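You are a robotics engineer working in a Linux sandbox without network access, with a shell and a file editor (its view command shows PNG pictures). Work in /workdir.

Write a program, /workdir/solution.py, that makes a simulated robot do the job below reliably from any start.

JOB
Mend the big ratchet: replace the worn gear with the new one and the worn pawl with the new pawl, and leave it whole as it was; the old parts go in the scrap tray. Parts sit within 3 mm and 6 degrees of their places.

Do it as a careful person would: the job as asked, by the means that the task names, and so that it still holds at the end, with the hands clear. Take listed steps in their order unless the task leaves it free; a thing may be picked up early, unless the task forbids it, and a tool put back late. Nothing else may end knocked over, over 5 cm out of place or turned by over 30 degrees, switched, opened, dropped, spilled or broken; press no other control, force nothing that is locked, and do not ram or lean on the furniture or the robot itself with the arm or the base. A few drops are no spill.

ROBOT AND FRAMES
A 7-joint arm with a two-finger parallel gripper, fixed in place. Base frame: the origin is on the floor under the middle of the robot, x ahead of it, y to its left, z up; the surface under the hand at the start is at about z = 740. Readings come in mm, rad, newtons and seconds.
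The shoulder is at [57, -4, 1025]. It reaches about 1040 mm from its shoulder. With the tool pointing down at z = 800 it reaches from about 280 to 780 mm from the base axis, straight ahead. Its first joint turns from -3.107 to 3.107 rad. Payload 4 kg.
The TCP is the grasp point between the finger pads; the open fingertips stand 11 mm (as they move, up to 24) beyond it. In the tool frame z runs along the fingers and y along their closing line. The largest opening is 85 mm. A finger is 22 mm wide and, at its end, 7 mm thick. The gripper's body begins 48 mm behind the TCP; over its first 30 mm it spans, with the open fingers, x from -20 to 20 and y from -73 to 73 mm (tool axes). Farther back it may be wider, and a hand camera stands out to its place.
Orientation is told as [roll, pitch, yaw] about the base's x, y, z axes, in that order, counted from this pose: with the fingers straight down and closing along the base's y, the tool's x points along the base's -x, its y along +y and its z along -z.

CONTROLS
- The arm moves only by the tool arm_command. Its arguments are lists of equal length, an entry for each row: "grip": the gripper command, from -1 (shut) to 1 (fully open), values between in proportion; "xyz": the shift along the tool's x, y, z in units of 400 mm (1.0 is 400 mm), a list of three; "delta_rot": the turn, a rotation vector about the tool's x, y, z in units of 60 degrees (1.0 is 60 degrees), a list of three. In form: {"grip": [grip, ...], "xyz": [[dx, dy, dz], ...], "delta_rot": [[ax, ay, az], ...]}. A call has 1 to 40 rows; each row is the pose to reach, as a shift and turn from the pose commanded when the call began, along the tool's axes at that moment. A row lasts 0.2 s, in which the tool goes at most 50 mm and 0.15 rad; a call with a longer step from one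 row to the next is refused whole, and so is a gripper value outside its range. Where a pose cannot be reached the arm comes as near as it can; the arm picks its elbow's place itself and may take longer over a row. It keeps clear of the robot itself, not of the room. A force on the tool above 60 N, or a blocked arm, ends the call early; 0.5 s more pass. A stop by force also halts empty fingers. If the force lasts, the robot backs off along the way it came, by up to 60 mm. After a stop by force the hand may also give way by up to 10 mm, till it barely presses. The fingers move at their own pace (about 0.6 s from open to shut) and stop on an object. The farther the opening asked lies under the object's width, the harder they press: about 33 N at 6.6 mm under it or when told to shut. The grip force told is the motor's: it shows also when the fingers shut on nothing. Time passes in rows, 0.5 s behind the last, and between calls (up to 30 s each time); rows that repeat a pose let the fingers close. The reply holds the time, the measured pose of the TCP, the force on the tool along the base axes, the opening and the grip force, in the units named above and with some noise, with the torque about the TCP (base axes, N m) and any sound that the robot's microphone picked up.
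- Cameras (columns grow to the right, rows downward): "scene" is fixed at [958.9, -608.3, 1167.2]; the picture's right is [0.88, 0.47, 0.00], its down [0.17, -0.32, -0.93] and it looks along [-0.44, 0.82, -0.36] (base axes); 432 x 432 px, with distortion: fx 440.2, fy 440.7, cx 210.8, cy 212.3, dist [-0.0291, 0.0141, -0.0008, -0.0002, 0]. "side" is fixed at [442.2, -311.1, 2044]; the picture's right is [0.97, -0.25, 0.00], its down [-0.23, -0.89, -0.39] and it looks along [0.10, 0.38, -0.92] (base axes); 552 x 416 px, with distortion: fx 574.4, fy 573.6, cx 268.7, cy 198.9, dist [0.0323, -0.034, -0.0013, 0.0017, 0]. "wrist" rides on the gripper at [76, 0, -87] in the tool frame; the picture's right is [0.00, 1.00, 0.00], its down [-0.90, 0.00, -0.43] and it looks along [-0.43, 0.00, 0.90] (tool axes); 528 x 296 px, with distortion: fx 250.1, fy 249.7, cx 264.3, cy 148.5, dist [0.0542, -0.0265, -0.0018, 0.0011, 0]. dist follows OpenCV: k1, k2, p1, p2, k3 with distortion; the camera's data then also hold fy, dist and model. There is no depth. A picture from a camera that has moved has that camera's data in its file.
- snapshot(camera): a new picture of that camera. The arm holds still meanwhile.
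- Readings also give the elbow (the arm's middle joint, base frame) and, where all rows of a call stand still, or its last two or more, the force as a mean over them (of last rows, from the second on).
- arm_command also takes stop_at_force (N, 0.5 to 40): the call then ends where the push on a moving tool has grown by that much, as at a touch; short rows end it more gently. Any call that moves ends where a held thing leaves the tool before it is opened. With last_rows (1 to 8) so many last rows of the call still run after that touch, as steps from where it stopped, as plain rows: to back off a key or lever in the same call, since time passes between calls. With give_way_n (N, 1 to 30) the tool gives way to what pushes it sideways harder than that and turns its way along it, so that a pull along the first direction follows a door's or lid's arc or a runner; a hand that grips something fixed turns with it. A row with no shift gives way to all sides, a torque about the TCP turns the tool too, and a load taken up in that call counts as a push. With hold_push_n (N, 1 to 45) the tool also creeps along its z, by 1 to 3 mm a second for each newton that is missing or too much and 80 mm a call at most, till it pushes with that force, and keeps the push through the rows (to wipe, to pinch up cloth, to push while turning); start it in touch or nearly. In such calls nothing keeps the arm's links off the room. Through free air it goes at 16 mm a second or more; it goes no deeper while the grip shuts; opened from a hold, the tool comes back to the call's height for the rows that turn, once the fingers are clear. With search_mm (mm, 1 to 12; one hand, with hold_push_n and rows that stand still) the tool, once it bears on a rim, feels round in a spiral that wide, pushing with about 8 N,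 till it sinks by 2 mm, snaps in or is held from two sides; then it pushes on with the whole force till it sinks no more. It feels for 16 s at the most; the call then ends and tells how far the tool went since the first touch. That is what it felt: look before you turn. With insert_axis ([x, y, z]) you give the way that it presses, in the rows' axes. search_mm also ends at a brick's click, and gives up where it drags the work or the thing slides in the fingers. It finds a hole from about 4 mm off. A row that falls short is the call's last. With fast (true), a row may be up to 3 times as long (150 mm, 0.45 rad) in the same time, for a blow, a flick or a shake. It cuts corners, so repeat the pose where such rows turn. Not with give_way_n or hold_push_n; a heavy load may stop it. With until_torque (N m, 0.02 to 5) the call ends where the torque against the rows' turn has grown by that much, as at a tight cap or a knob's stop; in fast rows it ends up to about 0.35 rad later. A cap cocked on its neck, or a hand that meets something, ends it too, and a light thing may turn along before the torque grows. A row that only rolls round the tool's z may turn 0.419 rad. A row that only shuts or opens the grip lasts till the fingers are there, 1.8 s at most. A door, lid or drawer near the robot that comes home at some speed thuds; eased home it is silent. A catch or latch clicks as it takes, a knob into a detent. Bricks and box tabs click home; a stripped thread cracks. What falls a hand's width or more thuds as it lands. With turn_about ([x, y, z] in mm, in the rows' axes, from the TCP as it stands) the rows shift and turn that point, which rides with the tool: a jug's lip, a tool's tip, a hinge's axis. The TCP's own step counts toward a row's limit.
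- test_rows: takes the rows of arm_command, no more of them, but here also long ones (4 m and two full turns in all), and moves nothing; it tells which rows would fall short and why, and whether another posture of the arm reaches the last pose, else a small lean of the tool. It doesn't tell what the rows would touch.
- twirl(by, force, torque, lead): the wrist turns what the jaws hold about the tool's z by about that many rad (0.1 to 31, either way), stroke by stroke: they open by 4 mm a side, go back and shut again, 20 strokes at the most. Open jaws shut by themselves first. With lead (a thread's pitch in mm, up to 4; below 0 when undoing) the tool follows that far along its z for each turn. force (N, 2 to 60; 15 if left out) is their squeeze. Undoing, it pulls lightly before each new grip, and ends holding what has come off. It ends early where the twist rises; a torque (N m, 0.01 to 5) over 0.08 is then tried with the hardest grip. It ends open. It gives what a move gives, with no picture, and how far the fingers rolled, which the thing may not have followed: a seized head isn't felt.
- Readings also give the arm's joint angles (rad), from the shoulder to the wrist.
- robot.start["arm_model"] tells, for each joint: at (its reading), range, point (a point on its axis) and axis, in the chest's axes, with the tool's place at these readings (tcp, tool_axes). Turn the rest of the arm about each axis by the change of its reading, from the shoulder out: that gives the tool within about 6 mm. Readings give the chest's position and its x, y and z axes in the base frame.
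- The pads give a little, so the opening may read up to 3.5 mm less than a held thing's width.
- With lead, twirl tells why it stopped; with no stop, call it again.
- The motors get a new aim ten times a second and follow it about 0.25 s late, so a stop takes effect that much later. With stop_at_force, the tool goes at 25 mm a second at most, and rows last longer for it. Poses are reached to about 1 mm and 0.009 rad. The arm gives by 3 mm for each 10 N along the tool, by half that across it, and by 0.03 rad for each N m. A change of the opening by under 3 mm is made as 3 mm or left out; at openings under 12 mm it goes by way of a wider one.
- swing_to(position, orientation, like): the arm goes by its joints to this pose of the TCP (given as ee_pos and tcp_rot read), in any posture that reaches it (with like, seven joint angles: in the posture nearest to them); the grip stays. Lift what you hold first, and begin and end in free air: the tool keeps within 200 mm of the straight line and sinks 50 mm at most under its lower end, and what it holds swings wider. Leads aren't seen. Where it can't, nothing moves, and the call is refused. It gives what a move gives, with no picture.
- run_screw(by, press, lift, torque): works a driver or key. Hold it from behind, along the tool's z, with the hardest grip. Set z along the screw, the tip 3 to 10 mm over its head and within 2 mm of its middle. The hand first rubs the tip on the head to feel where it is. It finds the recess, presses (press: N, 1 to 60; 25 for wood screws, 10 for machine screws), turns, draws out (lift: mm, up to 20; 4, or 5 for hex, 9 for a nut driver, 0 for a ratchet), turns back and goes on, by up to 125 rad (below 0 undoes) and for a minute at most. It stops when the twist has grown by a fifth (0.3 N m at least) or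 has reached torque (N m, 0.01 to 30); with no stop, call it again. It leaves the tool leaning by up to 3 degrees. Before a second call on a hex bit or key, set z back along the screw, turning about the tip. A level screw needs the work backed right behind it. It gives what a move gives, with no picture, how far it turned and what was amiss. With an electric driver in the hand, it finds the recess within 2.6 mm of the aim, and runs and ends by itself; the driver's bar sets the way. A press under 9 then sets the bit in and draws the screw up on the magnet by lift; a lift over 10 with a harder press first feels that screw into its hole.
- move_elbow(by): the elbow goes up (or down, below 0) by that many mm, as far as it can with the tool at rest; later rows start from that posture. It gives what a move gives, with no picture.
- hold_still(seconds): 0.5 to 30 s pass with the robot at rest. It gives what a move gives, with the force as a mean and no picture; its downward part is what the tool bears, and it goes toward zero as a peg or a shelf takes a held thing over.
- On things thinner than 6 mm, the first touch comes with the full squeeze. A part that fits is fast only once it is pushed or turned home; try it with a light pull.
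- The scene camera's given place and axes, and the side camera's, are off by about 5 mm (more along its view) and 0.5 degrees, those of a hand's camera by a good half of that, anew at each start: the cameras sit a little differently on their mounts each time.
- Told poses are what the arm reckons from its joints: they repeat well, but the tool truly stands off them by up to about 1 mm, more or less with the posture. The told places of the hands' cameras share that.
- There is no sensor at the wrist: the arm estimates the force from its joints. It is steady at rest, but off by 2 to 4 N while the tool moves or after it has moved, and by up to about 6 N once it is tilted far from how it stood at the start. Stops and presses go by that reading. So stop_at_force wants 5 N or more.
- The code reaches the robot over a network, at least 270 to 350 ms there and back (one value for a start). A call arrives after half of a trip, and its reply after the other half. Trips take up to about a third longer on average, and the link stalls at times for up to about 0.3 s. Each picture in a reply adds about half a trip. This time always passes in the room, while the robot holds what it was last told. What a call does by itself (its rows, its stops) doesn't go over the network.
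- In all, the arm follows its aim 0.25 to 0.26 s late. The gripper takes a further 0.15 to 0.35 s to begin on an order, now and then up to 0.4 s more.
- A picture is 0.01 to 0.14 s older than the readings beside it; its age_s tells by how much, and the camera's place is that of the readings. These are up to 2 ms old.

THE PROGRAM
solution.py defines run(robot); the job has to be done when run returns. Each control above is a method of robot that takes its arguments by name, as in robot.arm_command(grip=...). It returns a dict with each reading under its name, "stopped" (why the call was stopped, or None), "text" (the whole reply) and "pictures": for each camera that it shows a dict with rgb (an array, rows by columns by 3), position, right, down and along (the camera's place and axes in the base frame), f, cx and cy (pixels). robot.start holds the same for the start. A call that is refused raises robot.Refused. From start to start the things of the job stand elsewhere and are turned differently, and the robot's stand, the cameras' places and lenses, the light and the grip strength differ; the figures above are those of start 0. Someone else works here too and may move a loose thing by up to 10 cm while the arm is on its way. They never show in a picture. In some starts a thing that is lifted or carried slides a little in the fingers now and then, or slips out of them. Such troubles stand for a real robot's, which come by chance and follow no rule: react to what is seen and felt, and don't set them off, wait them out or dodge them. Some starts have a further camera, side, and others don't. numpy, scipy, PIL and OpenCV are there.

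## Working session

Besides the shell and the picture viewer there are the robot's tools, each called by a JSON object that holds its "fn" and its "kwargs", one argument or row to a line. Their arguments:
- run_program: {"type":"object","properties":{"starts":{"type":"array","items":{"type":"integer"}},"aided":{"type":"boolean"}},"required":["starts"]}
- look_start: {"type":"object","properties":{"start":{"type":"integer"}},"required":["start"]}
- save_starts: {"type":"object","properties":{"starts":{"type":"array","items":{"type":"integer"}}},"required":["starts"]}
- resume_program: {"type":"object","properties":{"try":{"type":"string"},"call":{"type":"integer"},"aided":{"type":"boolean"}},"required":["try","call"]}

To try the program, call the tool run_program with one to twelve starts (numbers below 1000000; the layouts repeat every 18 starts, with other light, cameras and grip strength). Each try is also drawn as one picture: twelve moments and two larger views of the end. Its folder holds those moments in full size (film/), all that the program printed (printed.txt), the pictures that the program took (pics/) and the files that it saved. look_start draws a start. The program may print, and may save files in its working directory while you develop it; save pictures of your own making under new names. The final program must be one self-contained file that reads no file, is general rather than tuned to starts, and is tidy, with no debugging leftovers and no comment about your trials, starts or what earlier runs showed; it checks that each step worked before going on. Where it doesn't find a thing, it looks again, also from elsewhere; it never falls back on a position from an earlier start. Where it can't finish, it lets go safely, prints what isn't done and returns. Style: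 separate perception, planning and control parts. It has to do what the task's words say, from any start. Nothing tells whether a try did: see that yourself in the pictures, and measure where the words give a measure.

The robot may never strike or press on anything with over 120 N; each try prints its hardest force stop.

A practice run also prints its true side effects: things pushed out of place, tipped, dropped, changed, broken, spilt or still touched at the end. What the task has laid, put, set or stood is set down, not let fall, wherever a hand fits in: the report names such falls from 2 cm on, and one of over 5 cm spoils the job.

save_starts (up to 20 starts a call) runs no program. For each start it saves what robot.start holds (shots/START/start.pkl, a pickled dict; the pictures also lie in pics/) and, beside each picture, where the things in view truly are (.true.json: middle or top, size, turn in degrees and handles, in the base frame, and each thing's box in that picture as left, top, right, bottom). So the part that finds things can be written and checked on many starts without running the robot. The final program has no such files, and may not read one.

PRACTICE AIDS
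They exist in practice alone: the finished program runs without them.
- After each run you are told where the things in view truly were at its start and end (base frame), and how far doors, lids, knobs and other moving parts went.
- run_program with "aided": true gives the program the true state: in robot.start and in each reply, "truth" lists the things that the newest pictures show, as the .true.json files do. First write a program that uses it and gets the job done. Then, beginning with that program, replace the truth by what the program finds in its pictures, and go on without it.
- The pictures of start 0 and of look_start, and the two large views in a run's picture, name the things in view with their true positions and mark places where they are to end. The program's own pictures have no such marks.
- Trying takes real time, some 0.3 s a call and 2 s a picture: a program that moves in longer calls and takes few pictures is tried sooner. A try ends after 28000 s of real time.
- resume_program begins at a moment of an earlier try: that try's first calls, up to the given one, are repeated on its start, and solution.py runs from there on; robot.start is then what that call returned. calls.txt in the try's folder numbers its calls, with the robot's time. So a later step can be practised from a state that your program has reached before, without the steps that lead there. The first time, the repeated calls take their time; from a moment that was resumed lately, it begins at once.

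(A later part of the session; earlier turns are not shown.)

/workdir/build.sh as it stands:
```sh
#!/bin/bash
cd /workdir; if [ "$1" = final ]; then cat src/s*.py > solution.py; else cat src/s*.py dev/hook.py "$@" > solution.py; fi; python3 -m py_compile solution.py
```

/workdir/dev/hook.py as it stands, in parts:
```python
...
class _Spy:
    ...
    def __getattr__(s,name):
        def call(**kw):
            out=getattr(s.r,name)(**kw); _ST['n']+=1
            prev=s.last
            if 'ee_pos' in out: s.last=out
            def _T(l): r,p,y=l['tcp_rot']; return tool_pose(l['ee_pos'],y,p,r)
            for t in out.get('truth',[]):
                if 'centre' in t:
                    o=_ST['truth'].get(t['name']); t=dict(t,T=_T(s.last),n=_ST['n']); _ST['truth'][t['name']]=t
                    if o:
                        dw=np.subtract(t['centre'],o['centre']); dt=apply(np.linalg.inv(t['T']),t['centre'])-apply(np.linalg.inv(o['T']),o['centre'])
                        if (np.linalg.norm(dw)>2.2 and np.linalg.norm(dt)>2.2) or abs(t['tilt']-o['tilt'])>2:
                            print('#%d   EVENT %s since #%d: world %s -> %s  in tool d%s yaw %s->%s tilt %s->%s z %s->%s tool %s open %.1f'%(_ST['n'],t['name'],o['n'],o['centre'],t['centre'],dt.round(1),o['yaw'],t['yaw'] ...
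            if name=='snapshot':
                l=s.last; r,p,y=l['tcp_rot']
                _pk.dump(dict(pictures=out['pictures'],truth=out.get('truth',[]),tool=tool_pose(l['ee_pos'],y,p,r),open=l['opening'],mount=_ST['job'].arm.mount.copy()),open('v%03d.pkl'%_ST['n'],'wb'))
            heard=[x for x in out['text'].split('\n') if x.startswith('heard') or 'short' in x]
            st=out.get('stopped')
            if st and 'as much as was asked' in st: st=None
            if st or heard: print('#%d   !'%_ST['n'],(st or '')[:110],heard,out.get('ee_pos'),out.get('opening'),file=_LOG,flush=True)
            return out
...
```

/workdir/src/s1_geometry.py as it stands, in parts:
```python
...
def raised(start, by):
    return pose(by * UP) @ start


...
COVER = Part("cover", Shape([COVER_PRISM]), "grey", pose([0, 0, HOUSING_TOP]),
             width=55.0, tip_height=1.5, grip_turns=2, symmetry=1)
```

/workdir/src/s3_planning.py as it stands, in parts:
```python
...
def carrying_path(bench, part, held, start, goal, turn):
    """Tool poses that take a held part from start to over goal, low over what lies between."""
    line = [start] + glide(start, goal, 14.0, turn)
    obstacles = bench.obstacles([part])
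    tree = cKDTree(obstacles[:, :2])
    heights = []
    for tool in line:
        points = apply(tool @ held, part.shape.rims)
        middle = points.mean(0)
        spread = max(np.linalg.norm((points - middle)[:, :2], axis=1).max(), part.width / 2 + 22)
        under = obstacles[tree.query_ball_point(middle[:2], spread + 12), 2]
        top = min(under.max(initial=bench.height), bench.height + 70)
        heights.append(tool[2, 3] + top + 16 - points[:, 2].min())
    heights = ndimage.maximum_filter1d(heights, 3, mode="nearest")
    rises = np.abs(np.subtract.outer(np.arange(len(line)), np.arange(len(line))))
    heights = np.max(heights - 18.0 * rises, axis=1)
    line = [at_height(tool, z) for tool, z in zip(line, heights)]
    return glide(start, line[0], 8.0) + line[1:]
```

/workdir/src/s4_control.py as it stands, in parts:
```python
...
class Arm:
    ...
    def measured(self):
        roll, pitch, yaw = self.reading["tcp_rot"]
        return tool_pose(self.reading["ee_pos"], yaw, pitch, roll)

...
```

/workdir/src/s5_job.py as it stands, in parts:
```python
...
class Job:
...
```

{"fn": "run_program", "kwargs": {
  "starts": [2,6,7,8,9,10,11,12,13,14,15,16],
  "aided": true
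}}

```text
start 2: the program crashed; ended at 115 s after 59 calls; force stops 0; side effects: mend pawl worn is still touched; picture: runs/011_start2/film.png
truly, at the start (base frame, mm): new pawl middle [644.0, 110.0, 761.0], turned -137.0 degrees; new gear middle [537.0, 338.0, 765.0], turned -67.0 degrees; ratchet cover middle [479.0, 164.0, 780.0], turned -45.0 degrees; worn gear middle [470.0, 173.0, 782.0], turned -45.0 degrees; worn pawl middle [492.0, 151.0, 778.0], turned -45.0 degrees; scrap tray top [354.0, 255.0, 744.0], turned -45.0 degrees; scrap tray middle [354.0, 255.0, 756.0], turned -45.0 degrees
truly, at the end (base frame, mm): new pawl middle [644.0, 110.0, 761.0], turned -137.0 degrees; new gear middle [537.0, 338.0, 765.0], turned -67.0 degrees; ratchet cover middle [561.0, 243.0, 744.0], turned -45.0 degrees; worn gear middle [334.0, 234.0, 769.0], turned -45.0 degrees; worn pawl middle [376.0, 274.0, 809.0], turned -45.0 degrees; scrap tray top [354.0, 255.0, 744.0], turned -45.0 degrees; scrap tray middle [354.0, 255.0, 756.0], turned -45.0 degrees; leaflet middle [765.0, 449.0, 873.0], turned -44.0 degrees; work shorts middle [158.0, 653.0, 743.0], its own corners (two of the hem, then the upper outer ends) [[214.0, 260.0, 746.0], [-235.0, 709.0, 746.0], [188.0, 964.0, 747.0], [466.0, 685.0, 750.0]], the middle of its top edge [329.0, 824.0, 743.0], 100% lying open
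Traceback (most recent call last):
  File "solution.py", line 1251, in run
    _run(_Spy(robot))
    ~~~~^^^^^^^^^^^^^
  File "solution.py", line 1204, in run
    job.run()
    ~~~~~~~^^
  File "solution.py", line 1192, in run
    self.scrap(WORN_PAWL)
    ~~~~~~~~~~^^^^^^^^^^^
  File "solution.py", line 1159, in scrap
    goal = self.carry(part, pose(place[:3, 3], yaw_of(bench.ratchet)))
  File "solution.py", line 1132, in carry
    self.check_held(part, True)
    ~~~~~~~~~~~~~~~^^^^^^^^^^^^
  File "solution.py", line 1082, in check_held
    view = self.arm.look()
  File "solution.py", line 927, in look
    picture = self.robot.snapshot(camera="wrist")["pictures"]["wrist"]
              ~~~~~~~~~~~~~~~~~~~^^^^^^^^^^^^^^^^
  File "solution.py", line 1236, in call
    if (np.linalg.norm(dw)>2.2 and np.linalg.norm(dt)>2.2) or abs(t['tilt']-o['tilt'])>2:
                                                                  ~^^^^^^^^
KeyError: 'tilt'

start 6: the program crashed; ended at 120 s after 59 calls; force stops 0; side effects: mend pawl worn is still touched; picture: runs/011_start6/film.png
truly, at the start (base frame, mm): new pawl middle [640.0, 280.0, 761.0], turned -113.0 degrees; new gear middle [452.0, 508.0, 765.0], turned -96.0 degrees; ratchet cover middle [479.0, 306.0, 780.0], turned -45.0 degrees; worn gear middle [470.0, 315.0, 782.0], turned -45.0 degrees; worn pawl middle [492.0, 292.0, 778.0], turned -45.0 degrees; scrap tray top [353.0, 396.0, 744.0], turned -45.0 degrees
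truly, at the end (base frame, mm): new pawl middle [640.0, 280.0, 761.0], turned -113.0 degrees; new gear middle [452.0, 508.0, 765.0], turned -96.0 degrees; ratchet cover middle [401.0, 235.0, 744.0], turned -45.0 degrees; worn gear middle [334.0, 376.0, 769.0], turned -45.0 degrees; worn pawl middle [377.0, 418.0, 810.0], turned -43.0 degrees; scrap tray top [353.0, 396.0, 744.0], turned -45.0 degrees; scrap tray middle [353.0, 396.0, 756.0], turned -45.0 degrees; leaflet middle [770.0, 467.0, 873.0], turned -33.0 degrees; work shorts middle [158.0, 794.0, 743.0], its own corners (two of the hem, then the upper outer ends) [[214.0, 402.0, 746.0], [-235.0, 850.0, 746.0], [188.0, 1105.0, 747.0], [466.0, 827.0, 750.0]], the middle of its top edge [329.0, 965.0, 743.0], 100% lying open
Traceback (most recent call last):
  File "solution.py", line 1251, in run
    _run(_Spy(robot))
    ~~~~^^^^^^^^^^^^^
  File "solution.py", line 1204, in run
    job.run()
    ~~~~~~~^^
  File "solution.py", line 1192, in run
    self.scrap(WORN_PAWL)
    ~~~~~~~~~~^^^^^^^^^^^
  File "solution.py", line 1159, in scrap
    goal = self.carry(part, pose(place[:3, 3], yaw_of(bench.ratchet)))
  File "solution.py", line 1132, in carry
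    self.check_held(part, True)
    ~~~~~~~~~~~~~~~^^^^^^^^^^^^
  File "solution.py", line 1082, in check_held
    view = self.arm.look()
  File "solution.py", line 927, in look
    picture = self.robot.snapshot(camera="wrist")["pictures"]["wrist"]
              ~~~~~~~~~~~~~~~~~~~^^^^^^^^^^^^^^^^
  File "solution.py", line 1236, in call
    if (np.linalg.norm(dw)>2.2 and np.linalg.norm(dt)>2.2) or abs(t['tilt']-o['tilt'])>2:
                                                                  ~^^^^^^^^
KeyError: 'tilt'

start 7: the program crashed; ended at 116 s after 59 calls; force stops 0; side effects: mend pawl worn is still touched; picture: runs/011_start7/film.png
truly, at the start (base frame, mm): new pawl middle [612.0, 208.0, 761.0], turned -178.0 degrees; new gear middle [542.0, 338.0, 765.0], turned 149.0 degrees; ratchet cover middle [479.0, 235.0, 780.0], turned -45.0 degrees; worn gear middle [470.0, 244.0, 782.0], turned -45.0 degrees; worn pawl middle [492.0, 222.0, 778.0], turned -45.0 degrees; scrap tray top [353.0, 325.0, 744.0], turned -45.0 degrees; scrap tray middle [353.0, 325.0, 756.0], turned -45.0 degrees
truly, at the end (base frame, mm): new pawl middle [612.0, 208.0, 761.0], turned -178.0 degrees; new gear middle [542.0, 338.0, 765.0], turned 149.0 degrees; ratchet cover middle [405.0, 160.0, 744.0], turned -45.0 degrees; worn gear middle [335.0, 305.0, 769.0], turned -45.0 degrees; worn pawl middle [377.0, 347.0, 809.0], turned -45.0 degrees; scrap tray top [353.0, 325.0, 744.0], turned -45.0 degrees; scrap tray middle [353.0, 325.0, 756.0], turned -45.0 degrees; leaflet middle [773.0, 454.0, 873.0], turned -49.0 degrees; work shorts middle [158.0, 723.0, 743.0], its own corners (two of the hem, then the upper outer ends) [[214.0, 331.0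, 746.0], [-235.0, 779.0, 746.0], [188.0, 1035.0, 747.0], [466.0, 756.0, 750.0]], the middle of its top edge [329.0, 894.0, 743.0], 100% lying open
Traceback (most recent call last):
  File "solution.py", line 1251, in run
    _run(_Spy(robot))
    ~~~~^^^^^^^^^^^^^
  File "solution.py", line 1204, in run
    job.run()
    ~~~~~~~^^
  File "solution.py", line 1192, in run
    self.scrap(WORN_PAWL)
    ~~~~~~~~~~^^^^^^^^^^^
  File "solution.py", line 1159, in scrap
    goal = self.carry(part, pose(place[:3, 3], yaw_of(bench.ratchet)))
  File "solution.py", line 1132, in carry
    self.check_held(part, True)
    ~~~~~~~~~~~~~~~^^^^^^^^^^^^
  File "solution.py", line 1082, in check_held
    view = self.arm.look()
  File "solution.py", line 927, in look
    picture = self.robot.snapshot(camera="wrist")["pictures"]["wrist"]
              ~~~~~~~~~~~~~~~~~~~^^^^^^^^^^^^^^^^
  File "solution.py", line 1236, in call
    if (np.linalg.norm(dw)>2.2 and np.linalg.norm(dt)>2.2) or abs(t['tilt']-o['tilt'])>2:
                                                                  ~^^^^^^^^
KeyError: 'tilt'

start 8: the program crashed; ended at 127 s after 59 calls; force stops 0; side effects: mend pawl worn is still touched; picture: runs/011_start8/film.png
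truly, at the start (base frame, mm): new pawl middle [478.0, 412.0, 761.0], turned -76.0 degrees; new gear middle [341.0, 213.0, 765.0], turned 43.0 degrees; ratchet cover middle [373.0, 270.0, 780.0], turned -45.0 degrees; worn gear middle [364.0, 279.0, 782.0], turned -45.0 degrees; worn pawl middle [386.0, 257.0, 778.0], turned -45.0 degrees; scrap tray top [247.0, 361.0, 744.0], turned -45.0 degrees
truly, at the end (base frame, mm): new pawl middle [478.0, 412.0, 761.0], turned -76.0 degrees; new gear middle [341.0, 213.0, 765.0], turned 43.0 degrees; ratchet cover middle [480.0, 325.0, 744.0], turned -45.0 degrees; worn gear middle [229.0, 341.0, 769.0], turned -45.0 degrees; worn pawl middle [271.0, 384.0, 807.0], turned -45.0 degrees; scrap tray top [247.0, 361.0, 744.0], turned -45.0 degrees; scrap tray middle [247.0, 361.0, 756.0], turned -45.0 degrees; work shorts middle [52.0, 759.0, 743.0], its own corners (two of the hem, then the upper outer ends) [[108.0, 366.0, 746.0], [-341.0, 815.0, 746.0], [82.0, 1070.0, 747.0], [360.0, 792.0, 750.0]], the middle of its top edge [222.0, 930.0, 743.0], 100% lying open
Traceback (most recent call last):
  File "solution.py", line 1251, in run
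    _run(_Spy(robot))
    ~~~~^^^^^^^^^^^^^
  File "solution.py", line 1204, in run
    job.run()
    ~~~~~~~^^
  File "solution.py", line 1192, in run
    self.scrap(WORN_PAWL)
    ~~~~~~~~~~^^^^^^^^^^^
  File "solution.py", line 1159, in scrap
    goal = self.carry(part, pose(place[:3, 3], yaw_of(bench.ratchet)))
  File "solution.py", line 1132, in carry
    self.check_held(part, True)
    ~~~~~~~~~~~~~~~^^^^^^^^^^^^
  File "solution.py", line 1082, in check_held
    view = self.arm.look()
  File "solution.py", line 927, in look
    picture = self.robot.snapshot(camera="wrist")["pictures"]["wrist"]
              ~~~~~~~~~~~~~~~~~~~^^^^^^^^^^^^^^^^
  File "solution.py", line 1236, in call
    if (np.linalg.norm(dw)>2.2 and np.linalg.norm(dt)>2.2) or abs(t['tilt']-o['tilt'])>2:
                                                                  ~^^^^^^^^
KeyError: 'tilt'

start 9: the program ran to its end; ended at 269 s after 138 calls; force stops 0; side effects: none; picture: runs/011_start9/film.png
truly, at the start (base frame, mm): new pawl middle [362.0, 291.0, 761.0], turned 75.0 degrees; new gear middle [343.0, 162.0, 765.0], turned -123.0 degrees; ratchet cover middle [409.0, 235.0, 780.0], turned -45.0 degrees; worn gear middle [400.0, 244.0, 782.0], turned -45.0 degrees; worn pawl middle [422.0, 222.0, 778.0], turned -45.0 degrees; scrap tray top [445.0, 380.0, 744.0], turned -122.0 degrees; scrap tray middle [445.0, 380.0, 756.0], turned -122.0 degrees
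truly, at the end (base frame, mm): new pawl middle [422.0, 221.0, 778.0], turned -45.0 degrees; new gear middle [400.0, 244.0, 782.0], turned 135.0 degrees; ratchet cover middle [409.0, 235.0, 780.0], turned -45.0 degrees; worn gear middle [422.0, 397.0, 769.0], turned -45.0 degrees; worn pawl middle [469.0, 368.0, 765.0], turned -45.0 degrees; scrap tray top [445.0, 380.0, 744.0], turned -122.0 degrees; scrap tray middle [445.0, 380.0, 756.0], turned -122.0 degrees; leaflet middle [733.0, 438.0, 873.0], turned -44.0 degrees

start 10: the program crashed; ended at 114 s after 57 calls; force stops 0; side effects: mend pawl worn is still touched; picture: runs/011_start10/film.png
truly, at the start (base frame, mm): new pawl middle [414.0, 377.0, 761.0], turned -177.0 degrees; new gear middle [520.0, 405.0, 765.0], turned 80.0 degrees; ratchet cover middle [373.0, 270.0, 780.0], turned -45.0 degrees; worn gear middle [364.0, 279.0, 782.0], turned -45.0 degrees; worn pawl middle [386.0, 257.0, 778.0], turned -45.0 degrees; scrap tray top [247.0, 361.0, 744.0], turned -45.0 degrees; scrap tray middle [247.0, 361.0, 756.0], turned -45.0 degrees
truly, at the end (base frame, mm): new pawl middle [414.0, 377.0, 761.0], turned -177.0 degrees; new gear middle [520.0, 405.0, 765.0], turned 80.0 degrees; ratchet cover middle [485.0, 320.0, 744.0], turned -45.0 degrees; worn gear middle [229.0, 340.0, 769.0], turned -45.0 degrees; worn pawl middle [271.0, 383.0, 809.0], turned -45.0 degrees; scrap tray top [247.0, 361.0, 744.0], turned -45.0 degrees; scrap tray middle [247.0, 361.0, 756.0], turned -45.0 degrees; leaflet middle [708.0, 494.0, 873.0], turned -47.0 degrees; work shorts middle [52.0, 759.0, 743.0], its own corners (two of the hem, then the upper outer ends) [[108.0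, 366.0, 746.0], [-341.0, 815.0, 746.0], [82.0, 1070.0, 747.0], [360.0, 792.0, 750.0]], the middle of its top edge [222.0, 930.0, 743.0], 100% lying open
Traceback (most recent call last):
  File "solution.py", line 1251, in run
    _run(_Spy(robot))
    ~~~~^^^^^^^^^^^^^
  File "solution.py", line 1204, in run
    job.run()
    ~~~~~~~^^
  File "solution.py", line 1192, in run
    self.scrap(WORN_PAWL)
    ~~~~~~~~~~^^^^^^^^^^^
  File "solution.py", line 1159, in scrap
    goal = self.carry(part, pose(place[:3, 3], yaw_of(bench.ratchet)))
  File "solution.py", line 1132, in carry
    self.check_held(part, True)
    ~~~~~~~~~~~~~~~^^^^^^^^^^^^
  File "solution.py", line 1082, in check_held
    view = self.arm.look()
  File "solution.py", line 927, in look
    picture = self.robot.snapshot(camera="wrist")["pictures"]["wrist"]
              ~~~~~~~~~~~~~~~~~~~^^^^^^^^^^^^^^^^
  File "solution.py", line 1236, in call
    if (np.linalg.norm(dw)>2.2 and np.linalg.norm(dt)>2.2) or abs(t['tilt']-o['tilt'])>2:
                                                                  ~^^^^^^^^
KeyError: 'tilt'

start 11: the program crashed; ended at 116 s after 59 calls; force stops 0; side effects: mend pawl worn is still touched; picture: runs/011_start11/film.png
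truly, at the start (base frame, mm): new pawl middle [218.0, 498.0, 761.0], turned 36.0 degrees; new gear middle [358.0, 551.0, 765.0], turned -16.0 degrees; ratchet cover middle [273.0, 405.0, 780.0], turned 0.0 degrees; worn gear middle [260.0, 405.0, 782.0], turned 0.0 degrees; worn pawl middle [292.0, 405.0, 778.0], turned 0.0 degrees; scrap tray top [120.0, 380.0, 744.0], turned 0.0 degrees; scrap tray middle [120.0, 380.0, 756.0], turned 0.0 degrees
truly, at the end (base frame, mm): new pawl middle [218.0, 498.0, 761.0], turned 36.0 degrees; new gear middle [358.0, 551.0, 765.0], turned -16.0 degrees; ratchet cover middle [300.0, 300.0, 744.0], turned 0.0 degrees; worn gear middle [122.0, 352.0, 769.0], turned 0.0 degrees; worn pawl middle [120.0, 411.0, 809.0], turned 0.0 degrees; scrap tray top [120.0, 380.0, 744.0], turned 0.0 degrees; scrap tray middle [120.0, 380.0, 756.0], turned 0.0 degrees; leaflet middle [304.0, 781.0, 873.0], turned -10.0 degrees; work shorts middle [-300.0, 523.0, 743.0], its own corners (two of the hem, then the upper outer ends) [[17.0, 285.0, 746.0], [-617.0, 285.0, 746.0], [-498.0, 765.0, 747.0], [-105.0, 764.0, 750.0]], the middle of its top edge [-300.0, 765.0, 743.0], 100% lying open
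Traceback (most recent call last):
  File "solution.py", line 1251, in run
    _run(_Spy(robot))
    ~~~~^^^^^^^^^^^^^
  File "solution.py", line 1204, in run
    job.run()
    ~~~~~~~^^
  File "solution.py", line 1192, in run
    self.scrap(WORN_PAWL)
    ~~~~~~~~~~^^^^^^^^^^^
  File "solution.py", line 1159, in scrap
    goal = self.carry(part, pose(place[:3, 3], yaw_of(bench.ratchet)))
  File "solution.py", line 1132, in carry
    self.check_held(part, True)
    ~~~~~~~~~~~~~~~^^^^^^^^^^^^
  File "solution.py", line 1082, in check_held
    view = self.arm.look()
  File "solution.py", line 927, in look
    picture = self.robot.snapshot(camera="wrist")["pictures"]["wrist"]
              ~~~~~~~~~~~~~~~~~~~^^^^^^^^^^^^^^^^
  File "solution.py", line 1236, in call
    if (np.linalg.norm(dw)>2.2 and np.linalg.norm(dt)>2.2) or abs(t['tilt']-o['tilt'])>2:
                                                                  ~^^^^^^^^
KeyError: 'tilt'

start 12: the program crashed; ended at 111 s after 57 calls; force stops 0; side effects: mend pawl worn is still touched; picture: runs/011_start12/film.png
truly, at the start (base frame, mm): new pawl middle [473.0, 317.0, 761.0], turned -16.0 degrees; new gear middle [478.0, 412.0, 765.0], turned -122.0 degrees; ratchet cover middle [409.0, 235.0, 780.0], turned -45.0 degrees; worn gear middle [399.0, 244.0, 782.0], turned -45.0 degrees; worn pawl middle [422.0, 222.0, 778.0], turned -45.0 degrees; scrap tray top [283.0, 325.0, 744.0], turned -45.0 degrees; scrap tray middle [283.0, 325.0, 756.0], turned -45.0 degrees
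truly, at the end (base frame, mm): new pawl middle [473.0, 317.0, 761.0], turned -16.0 degrees; new gear middle [478.0, 412.0, 765.0], turned -122.0 degrees; ratchet cover middle [540.0, 259.0, 744.0], turned -45.0 degrees; worn gear middle [262.0, 307.0, 769.0], turned -45.0 degrees; worn pawl middle [306.0, 348.0, 810.0], turned -45.0 degrees; scrap tray top [283.0, 325.0, 744.0], turned -45.0 degrees; scrap tray middle [283.0, 325.0, 756.0], turned -45.0 degrees; leaflet middle [723.0, 411.0, 873.0], turned -44.0 degrees; work shorts middle [87.0, 723.0, 743.0], its own corners (two of the hem, then the upper outer ends) [[143.0, 331.0, 746.0], [-306.0, 779.0, 746.0], [117.0, 1035.0, 747.0], [395.0, 756.0, 750.0]], the middle of its top edge [258.0, 894.0, 743.0], 100% lying open
Traceback (most recent call last):
  File "solution.py", line 1251, in run
    _run(_Spy(robot))
    ~~~~^^^^^^^^^^^^^
  File "solution.py", line 1204, in run
    job.run()
    ~~~~~~~^^
  File "solution.py", line 1192, in run
    self.scrap(WORN_PAWL)
    ~~~~~~~~~~^^^^^^^^^^^
  File "solution.py", line 1159, in scrap
    goal = self.carry(part, pose(place[:3, 3], yaw_of(bench.ratchet)))
  File "solution.py", line 1132, in carry
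    self.check_held(part, True)
    ~~~~~~~~~~~~~~~^^^^^^^^^^^^
  File "solution.py", line 1082, in check_held
    view = self.arm.look()
  File "solution.py", line 927, in look
    picture = self.robot.snapshot(camera="wrist")["pictures"]["wrist"]
              ~~~~~~~~~~~~~~~~~~~^^^^^^^^^^^^^^^^
  File "solution.py", line 1236, in call
    if (np.linalg.norm(dw)>2.2 and np.linalg.norm(dt)>2.2) or abs(t['tilt']-o['tilt'])>2:
                                                                  ~^^^^^^^^
KeyError: 'tilt'

start 13: the program crashed; ended at 114 s after 57 calls; force stops 0; side effects: mend pawl worn is still touched; picture: runs/011_start13/film.png
truly, at the start (base frame, mm): new pawl middle [602.0, 347.0, 761.0], turned -49.0 degrees; new gear middle [445.0, 489.0, 765.0], turned -61.0 degrees; ratchet cover middle [515.0, 270.0, 780.0], turned -45.0 degrees; worn gear middle [506.0, 279.0, 782.0], turned -45.0 degrees; worn pawl middle [528.0, 257.0, 778.0], turned -45.0 degrees; scrap tray top [389.0, 361.0, 744.0], turned -45.0 degrees; scrap tray middle [389.0, 361.0, 756.0], turned -45.0 degrees
truly, at the end (base frame, mm): new pawl middle [602.0, 347.0, 761.0], turned -49.0 degrees; new gear middle [445.0, 489.0, 765.0], turned -61.0 degrees; ratchet cover middle [426.0, 210.0, 744.0], turned -45.0 degrees; worn gear middle [370.0, 340.0, 769.0], turned -45.0 degrees; worn pawl middle [410.0, 383.0, 809.0], turned -45.0 degrees; scrap tray top [389.0, 361.0, 744.0], turned -45.0 degrees; scrap tray middle [389.0, 361.0, 756.0], turned -45.0 degrees; leaflet middle [799.0, 438.0, 873.0], turned -56.0 degrees; work shorts middle [193.0, 759.0, 743.0], its own corners (two of the hem, then the upper outer ends) [[249.0, 366.0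, 746.0], [-200.0, 815.0, 746.0], [223.0, 1070.0, 747.0], [501.0, 792.0, 750.0]], the middle of its top edge [364.0, 930.0, 743.0], 100% lying open
Traceback (most recent call last):
  File "solution.py", line 1251, in run
    _run(_Spy(robot))
    ~~~~^^^^^^^^^^^^^
  File "solution.py", line 1204, in run
    job.run()
    ~~~~~~~^^
  File "solution.py", line 1192, in run
    self.scrap(WORN_PAWL)
    ~~~~~~~~~~^^^^^^^^^^^
  File "solution.py", line 1159, in scrap
    goal = self.carry(part, pose(place[:3, 3], yaw_of(bench.ratchet)))
  File "solution.py", line 1132, in carry
    self.check_held(part, True)
    ~~~~~~~~~~~~~~~^^^^^^^^^^^^
  File "solution.py", line 1082, in check_held
    view = self.arm.look()
  File "solution.py", line 927, in look
    picture = self.robot.snapshot(camera="wrist")["pictures"]["wrist"]
              ~~~~~~~~~~~~~~~~~~~^^^^^^^^^^^^^^^^
  File "solution.py", line 1236, in call
    if (np.linalg.norm(dw)>2.2 and np.linalg.norm(dt)>2.2) or abs(t['tilt']-o['tilt'])>2:
                                                                  ~^^^^^^^^
KeyError: 'tilt'

start 14: the program crashed; ended at 116 s after 57 calls; force stops 0; side effects: mend pawl worn is still touched; picture: runs/011_start14/film.png
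truly, at the start (base frame, mm): new pawl middle [540.0, 327.0, 761.0], turned -16.0 degrees; new gear middle [493.0, 382.0, 765.0], turned 125.0 degrees; ratchet cover middle [479.0, 235.0, 780.0], turned -45.0 degrees; worn gear middle [470.0, 244.0, 782.0], turned -45.0 degrees; worn pawl middle [492.0, 222.0, 778.0], turned -45.0 degrees; scrap tray top [353.0, 325.0, 744.0], turned -45.0 degrees; scrap tray middle [353.0, 325.0, 756.0], turned -45.0 degrees
truly, at the end (base frame, mm): new pawl middle [540.0, 327.0, 761.0], turned -16.0 degrees; new gear middle [493.0, 382.0, 765.0], turned 125.0 degrees; ratchet cover middle [405.0, 159.0, 744.0], turned -45.0 degrees; worn gear middle [334.0, 304.0, 769.0], turned -45.0 degrees; worn pawl middle [376.0, 346.0, 800.0], turned -46.0 degrees; scrap tray top [353.0, 325.0, 744.0], turned -45.0 degrees; scrap tray middle [353.0, 325.0, 756.0], turned -45.0 degrees; leaflet middle [796.0, 438.0, 873.0], turned -34.0 degrees; work shorts middle [158.0, 723.0, 743.0], its own corners (two of the hem, then the upper outer ends) [[214.0, 331.0, 746.0], [-235.0, 779.0, 746.0], [188.0, 1035.0, 747.0], [466.0, 756.0, 750.0]], the middle of its top edge [329.0, 894.0, 743.0], 100% lying open
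Traceback (most recent call last):
  File "solution.py", line 1251, in run
    _run(_Spy(robot))
    ~~~~^^^^^^^^^^^^^
  File "solution.py", line 1204, in run
    job.run()
    ~~~~~~~^^
  File "solution.py", line 1192, in run
    self.scrap(WORN_PAWL)
    ~~~~~~~~~~^^^^^^^^^^^
  File "solution.py", line 1159, in scrap
    goal = self.carry(part, pose(place[:3, 3], yaw_of(bench.ratchet)))
  File "solution.py", line 1132, in carry
    self.check_held(part, True)
    ~~~~~~~~~~~~~~~^^^^^^^^^^^^
  File "solution.py", line 1082, in check_held
    view = self.arm.look()
  File "solution.py", line 927, in look
    picture = self.robot.snapshot(camera="wrist")["pictures"]["wrist"]
              ~~~~~~~~~~~~~~~~~~~^^^^^^^^^^^^^^^^
  File "solution.py", line 1236, in call
    if (np.linalg.norm(dw)>2.2 and np.linalg.norm(dt)>2.2) or abs(t['tilt']-o['tilt'])>2:
                                                                  ~^^^^^^^^
KeyError: 'tilt'

start 15: the program crashed; ended at 124 s after 61 calls; force stops 0; side effects: mend pawl worn is still touched; picture: runs/011_start15/film.png
truly, at the start (base frame, mm): new pawl middle [660.0, 315.0, 761.0], turned -19.0 degrees; new gear middle [597.0, 415.0, 765.0], turned -72.0 degrees; ratchet cover middle [515.0, 270.0, 780.0], turned -45.0 degrees; worn gear middle [506.0, 279.0, 782.0], turned -45.0 degrees; worn pawl middle [528.0, 257.0, 778.0], turned -45.0 degrees; scrap tray top [389.0, 361.0, 744.0], turned -45.0 degrees; scrap tray middle [389.0, 361.0, 756.0], turned -45.0 degrees
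truly, at the end (base frame, mm): new pawl middle [660.0, 315.0, 761.0], turned -19.0 degrees; new gear middle [597.0, 415.0, 765.0], turned -72.0 degrees; ratchet cover middle [442.0, 195.0, 744.0], turned -45.0 degrees; worn gear middle [371.0, 341.0, 769.0], turned -45.0 degrees; worn pawl middle [412.0, 383.0, 810.0], turned -44.0 degrees; scrap tray top [389.0, 361.0, 744.0], turned -45.0 degrees; scrap tray middle [389.0, 361.0, 756.0], turned -45.0 degrees; leaflet middle [782.0, 578.0, 873.0], turned -48.0 degrees; work shorts middle [193.0, 759.0, 743.0], its own corners (two of the hem, then the upper outer ends) [[249.0, 366.0, 746.0], [-200.0, 815.0, 746.0], [223.0, 1070.0, 747.0], [501.0, 792.0, 750.0]], the middle of its top edge [364.0, 930.0, 743.0], 100% lying open
Traceback (most recent call last):
  File "solution.py", line 1251, in run
    _run(_Spy(robot))
    ~~~~^^^^^^^^^^^^^
  File "solution.py", line 1204, in run
    job.run()
    ~~~~~~~^^
  File "solution.py", line 1192, in run
    self.scrap(WORN_PAWL)
    ~~~~~~~~~~^^^^^^^^^^^
  File "solution.py", line 1159, in scrap
    goal = self.carry(part, pose(place[:3, 3], yaw_of(bench.ratchet)))
  File "solution.py", line 1132, in carry
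    self.check_held(part, True)
    ~~~~~~~~~~~~~~~^^^^^^^^^^^^
  File "solution.py", line 1082, in check_held
    view = self.arm.look()
  File "solution.py", line 927, in look
    picture = self.robot.snapshot(camera="wrist")["pictures"]["wrist"]
              ~~~~~~~~~~~~~~~~~~~^^^^^^^^^^^^^^^^
  File "solution.py", line 1236, in call
    if (np.linalg.norm(dw)>2.2 and np.linalg.norm(dt)>2.2) or abs(t['tilt']-o['tilt'])>2:
                                                                  ~^^^^^^^^
KeyError: 'tilt'

start 16: the program crashed; ended at 114 s after 55 calls; force stops 0; side effects: mend pawl worn is still touched; picture: runs/011_start16/film.png
truly, at the start (base frame, mm): new pawl middle [640.0, 226.0, 761.0], turned -131.0 degrees; new gear middle [507.0, 455.0, 765.0], turned -126.0 degrees; ratchet cover middle [550.0, 235.0, 780.0], turned -45.0 degrees; worn gear middle [541.0, 244.0, 782.0], turned -45.0 degrees; worn pawl middle [563.0, 222.0, 778.0], turned -45.0 degrees; scrap tray top [424.0, 325.0, 744.0], turned -45.0 degrees; scrap tray middle [424.0, 325.0, 756.0], turned -45.0 degrees
truly, at the end (base frame, mm): new pawl middle [640.0, 226.0, 761.0], turned -131.0 degrees; new gear middle [507.0, 455.0, 765.0], turned -126.0 degrees; ratchet cover middle [526.0, 114.0, 744.0], turned -45.0 degrees; worn gear middle [406.0, 304.0, 769.0], turned -45.0 degrees; worn pawl middle [448.0, 347.0, 808.0], turned -45.0 degrees; scrap tray top [424.0, 325.0, 744.0], turned -45.0 degrees; scrap tray middle [424.0, 325.0, 756.0], turned -45.0 degrees; leaflet middle [849.0, 422.0, 873.0], turned -32.0 degrees; work shorts middle [228.0, 724.0, 743.0], its own corners (two of the hem, then the upper outer ends) [[284.0,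 331.0, 746.0], [-164.0, 779.0, 746.0], [259.0, 1035.0, 747.0], [537.0, 756.0, 750.0]], the middle of its top edge [399.0, 894.0, 743.0], 100% lying open
Traceback (most recent call last):
  File "solution.py", line 1251, in run
    _run(_Spy(robot))
    ~~~~^^^^^^^^^^^^^
  File "solution.py", line 1204, in run
    job.run()
    ~~~~~~~^^
  File "solution.py", line 1192, in run
    self.scrap(WORN_PAWL)
    ~~~~~~~~~~^^^^^^^^^^^
  File "solution.py", line 1159, in scrap
    goal = self.carry(part, pose(place[:3, 3], yaw_of(bench.ratchet)))
  File "solution.py", line 1132, in carry
    self.check_held(part, True)
    ~~~~~~~~~~~~~~~^^^^^^^^^^^^
  File "solution.py", line 1082, in check_held
    view = self.arm.look()
  File "solution.py", line 927, in look
    picture = self.robot.snapshot(camera="wrist")["pictures"]["wrist"]
              ~~~~~~~~~~~~~~~~~~~^^^^^^^^^^^^^^^^
  File "solution.py", line 1236, in call
    if (np.linalg.norm(dw)>2.2 and np.linalg.norm(dt)>2.2) or abs(t['tilt']-o['tilt'])>2:
                                                                  ~^^^^^^^^
KeyError: 'tilt'
```

```bash
cd /workdir && sed -i "s/                if 'centre' in t:$/                if 'centre' in t and 'tilt' in t and 'foot_top_z' in t and 'yaw' in t:/" dev/hook.py && ./build.sh && grep -H EVENT runs/011_*/log.txt | cut -c6-260; rm -rf runs/011_start{2,6,7,8,10,11,12,13,14,15,16}/{film,pics}; df -h /workdir | tail -1; du -sh runs
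```

```text
011_start14/log.txt:#54   EVENT worn pawl since #53: world [493.0, 222.0, 779.0] -> [493.0, 222.0, 783.0]  in tool d[ 0.1 -0.3  9.7] yaw -45.0->-46.0 tilt 0->0 z [757.0, 800.0]->[762.0, 805.0] tool [493.5 221.1 816.9] y-44.7 t0.1 open 12.0
011_start8/log.txt:#58   EVENT worn pawl since #57: world [387.0, 257.0, 793.0] -> [271.0, 384.0, 806.0]  in tool d[0.6 0.9 3. ] yaw -45.0->-45.0 tilt 0->1 z [771.0, 814.0]->[785.0, 828.0] tool [271.3 382.3 832.4] y-45.6 t0.1 open 12.2
011_start9/log.txt:#45   EVENT worn gear since #44: world [422.0, 396.0, 813.0] -> [422.0, 396.0, 769.0]  in tool d[-0.2 -0.6  4. ] yaw -45.0->-45.0 tilt 0->0 z [788.0, 838.0]->[744.0, 794.0] tool [423.2 396.6 801.0] y-44.8 t0.2 open 18.7
011_start9/log.txt:#80   EVENT new pawl since #79: world [362.0, 292.0, 762.0] -> [422.0, 221.0, 811.0]  in tool d[-1.3 -1.   3.3] yaw 75.0->-45.0 tilt 0->0 z [740.0, 783.0]->[790.0, 833.0] tool [423.8 220.2 837.7] y-134.7 t0.1 open 11.9
/dev/vda        252G  1.8G   80G   3% /
396M	runs
```

{"fn": "run_program", "kwargs": {
  "starts": [6],
  "aided": true
}}

```text
start 6: the program ran to its end; ended at 278 s after 150 calls; force stops 0; side effects: none; picture: runs/012_start6/film.png
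truly, at the start (base frame, mm): new pawl middle [640.0, 280.0, 761.0], turned -113.0 degrees; new gear middle [452.0, 508.0, 765.0], turned -96.0 degrees; ratchet cover middle [479.0, 306.0, 780.0], turned -45.0 degrees; worn gear middle [470.0, 315.0, 782.0], turned -45.0 degrees; worn pawl middle [492.0, 292.0, 778.0], turned -45.0 degrees; scrap tray top [353.0, 396.0, 744.0], turned -45.0 degrees
truly, at the end (base frame, mm): new pawl middle [499.0, 286.0, 782.0], turned -45.0 degrees; new gear middle [471.0, 315.0, 782.0], turned -50.0 degrees; ratchet cover middle [479.0, 306.0, 789.0], turned -45.0 degrees; worn gear middle [334.0, 375.0, 769.0], turned -45.0 degrees; worn pawl middle [374.0, 421.0, 765.0], turned -45.0 degrees; scrap tray top [353.0, 396.0, 744.0], turned -45.0 degrees; scrap tray middle [353.0, 396.0, 756.0], turned -45.0 degrees; leaflet middle [770.0, 467.0, 873.0], turned -33.0 degrees
```

```bash
cd /workdir && sed -n '/new pawl.*|.*|.*| /,$p' runs/012_start6/log.txt | grep -v "press\|worn\|calib" | cut -c1-250 | tail -32
```

```text
#30 t66 lowered 0.2 
#31 t66 held cover [391.3 245.3 739.3] y-45.1 t0.0 e0.77 c0.88 | [391.2 245.1 740.0] y-44.9 t1.0 e0.78 c0.88 |  TRUE [400.0, 236.0] y-45.0 t0 z[740.0, 748.0]
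#45 t90 tray [357.0 395.6 739.1] y139.2 t0.0 e0.61 c0.86 | 
#48 t99 lowered 0.3 
#62 t122 tray [355.4 396.4 739.1] y131.0 t0.0 e0.67 c0.83 | 
#65 t130 lowered -3.8 
#74 t146 new pawl [639.8 279.4 739.1] y-112.5 t0.0 e0.69 c0.94 |  TRUE [640.0, 280.0] y-113.0 t0 z[740.0, 783.0]
#78 t153 new pawl [640.1 279.7 739.1] y-114.6 t0.0 e0.59 c0.95 | [640.0 279.6 739.1] y-113.2 t0.0 e0.50 c0.79 | [639.9 279.6 739.1] y-113.4 t0.0 e0.58 c0.89 |  TRUE [640.0, 280.0] y-113.0 t0 z[740.0, 783.0]
#83 t162 held new pawl [640.2 279.4 739.1] y-113.4 t0.0 e0.42 c0.77 | [640.0 279.5 739.5] y-113.2 t1.0 e0.44 c0.77 |  TRUE [640.0, 280.0] y-112.0 t0 z[740.0, 783.0]
#85 t167 held new pawl [494.8 292.4 791.4] y-45.3 t0.3 e0.27 c0.99 | [497.9 289.9 785.2] y-44.8 t1.1 e0.40 c1.00 |  TRUE [494.0, 292.0] y-44.0 t0 z[792.0, 835.0]
#89 t174 lowered 12.3 
#90 t174 held new pawl [493.8 292.5 768.4] y-45.4 t0.2 e0.32 c1.00 | [493.1 293.5 769.9] y-45.1 t0.4 e0.35 c1.00 |  TRUE [490.0, 296.0] y-44.0 t0 z[775.0, 819.0]
#91   EVENT new pawl since #90: world [490.0, 296.0, 797.0] -> [500.0, 286.0, 782.0]  in tool d[-14.1   0.   15. ] yaw -44.0->-113.0 tilt 0->74 z [775.0, 819.0]->[761.0, 803.0] tool [490.6 295.7 820.7] y-45.5 t0.1 open 26.0
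#94 t182 new gear [452.2 508.0 739.1] y83.7 t0.0 e0.63 c0.94 |  TRUE [452.0, 508.0] y-96.0 t0 z[740.0, 790.0]
#98 t188 new gear [452.5 508.3 739.1] y85.1 t0.0 e0.59 c0.94 | [452.1 508.1 739.1] y84.6 t0.0 e0.60 c0.80 | [452.2 508.1 739.1] y85.0 t0.0 e0.60 c0.90 |  TRUE [452.0, 508.0] y-96.0 t0 z[740.0, 790.0]
#104 t198 held new gear [452.0 508.2 739.1] y85.0 t0.0 e0.55 c0.84 | [451.2 507.4 739.3] y84.2 t1.8 e0.58 c0.88 |  TRUE [452.0, 508.0] y-95.0 t0 z[740.0, 790.0]
#106 t204 held new gear [471.4 315.8 815.0] y134.5 t0.2 e0.53 c0.97 | [471.5 316.3 815.0] y134.7 t1.2 e0.55 c0.98 |  TRUE [471.0, 315.0] y-46.0 t0 z[816.0, 866.0]
#109   EVENT new pawl since #108: world [500.0, 286.0, 782.0] -> [499.0, 286.0, 783.0]  in tool d[ -1.   -0.2 -42.9] yaw -113.0->-47.0 tilt 74->64 z [761.0, 803.0]->[764.0, 802.0] tool [469.2 316.1 827.5] y-45.8 t0.4 open 18.8
#109 t212 lowered 17.2 
#110 t212 held new gear [469.0 316.0 773.3] y134.5 t0.4 e0.39 c0.97 | [469.5 316.2 773.4] y134.8 t1.5 e0.42 c0.99 |  TRUE [469.0, 315.0] y-46.0 t0 z[774.0, 825.0]
#114 t219 cover [391.7 245.5 739.1] y-44.6 t0.0 e0.90 c0.94 |  TRUE [400.0, 236.0] y-45.0 t0 z[740.0, 748.0]
#118 t225 cover [391.4 245.4 739.1] y-44.9 t0.0 e0.91 c0.93 | [391.6 245.1 739.1] y-45.1 t0.0 e0.87 c0.86 | [391.5 245.4 739.1] y-45.1 t0.0 e0.89 c0.91 |  TRUE [400.0, 236.0] y-45.0 t0 z[740.0, 748.0]
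#125 t236 held cover [391.3 245.1 739.1] y-45.1 t0.0 e0.75 c0.88 | [391.2 244.9 739.8] y-44.9 t0.6 e0.78 c0.88 |  TRUE [400.0, 235.0] y-45.0 t0 z[740.0, 748.0]
#127 t241 held cover [470.5 315.2 821.4] y-45.1 t0.1 e0.77 c0.91 | [470.6 315.3 822.1] y-45.1 t0.6 e0.80 c0.91 |  TRUE [480.0, 306.0] y-45.0 t0 z[822.0, 831.0]
#129   EVENT new pawl since #128: world [499.0, 286.0, 783.0] -> [499.0, 286.0, 782.0]  in tool d[  0.   -0.5 -37.8] yaw -47.0->-45.0 tilt 66->71 z [765.0, 802.0]->[765.0, 799.0] tool [470.5 316.1 804.9] y-45.3 t0.1 open 54.8
#129   EVENT new gear since #128: world [470.0, 315.0, 799.0] -> [471.0, 315.0, 782.0]  in tool d[ -0.7   0.2 -21.8] yaw -46.0->-50.0 tilt 2->0 z [773.0, 824.0]->[757.0, 807.0] tool [470.5 316.1 804.9] y-45.3 t0.1 open 54.8
#129   EVENT ratchet cover since #128: world [480.0, 306.0, 827.0] -> [480.0, 306.0, 791.0]  in tool d[-0.1 -0.6 -2.8] yaw -45.0->-45.0 tilt 0->13 z [822.0, 831.0]->[778.0, 804.0] tool [470.5 316.1 804.9] y-45.3 t0.1 open 54.8
#129 t247 lowered 7.7 
#130 t247 held cover [470.9 315.7 782.8] y-45.1 t0.2 e0.31 c0.91 | [468.8 317.9 787.2] y-44.8 t1.1 e0.45 c0.91 |  TRUE [480.0, 306.0] y-45.0 t13 z[779.0, 804.0]
#131   EVENT ratchet cover since #130: world [480.0, 306.0, 792.0] -> [480.0, 306.0, 789.0]  in tool d[ 0.1 -0.2  3.9] yaw -45.0->-45.0 tilt 13->14 z [779.0, 804.0]->[775.0, 803.0] tool [470.7 316.2 805.8] y-45.3 t0.2 open 69.2
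#147   ! stopped in row 6: the held thing left the tool; the commanded pose is now the measured one [] [478.0, 309.0, 828.6] 34.4
#150 END
```

```bash
cd /workdir && cat > dev/truth_held.py <<'E'

_ch=Job.check_held
def _check_held(self,part,update=False):
    fit=_ch(self,part,False)
    t=_ST['truth'].get('ratchet cover' if part is COVER else part.name)
    if update and t:
        e=self.arm.measured@self.held; dz=t['foot_top_z'][0]-1-e[2,3]
        if abs(dz)>2: self.held=np.linalg.inv(self.arm.measured)@raised(e,dz)
    return fit
Job.check_held=_check_held
E
sed -i 's/top + 16 - points/top + 25 - points/' src/s3_planning.py && ./build.sh dev/truth_held.py
```

```text
(no output)
```

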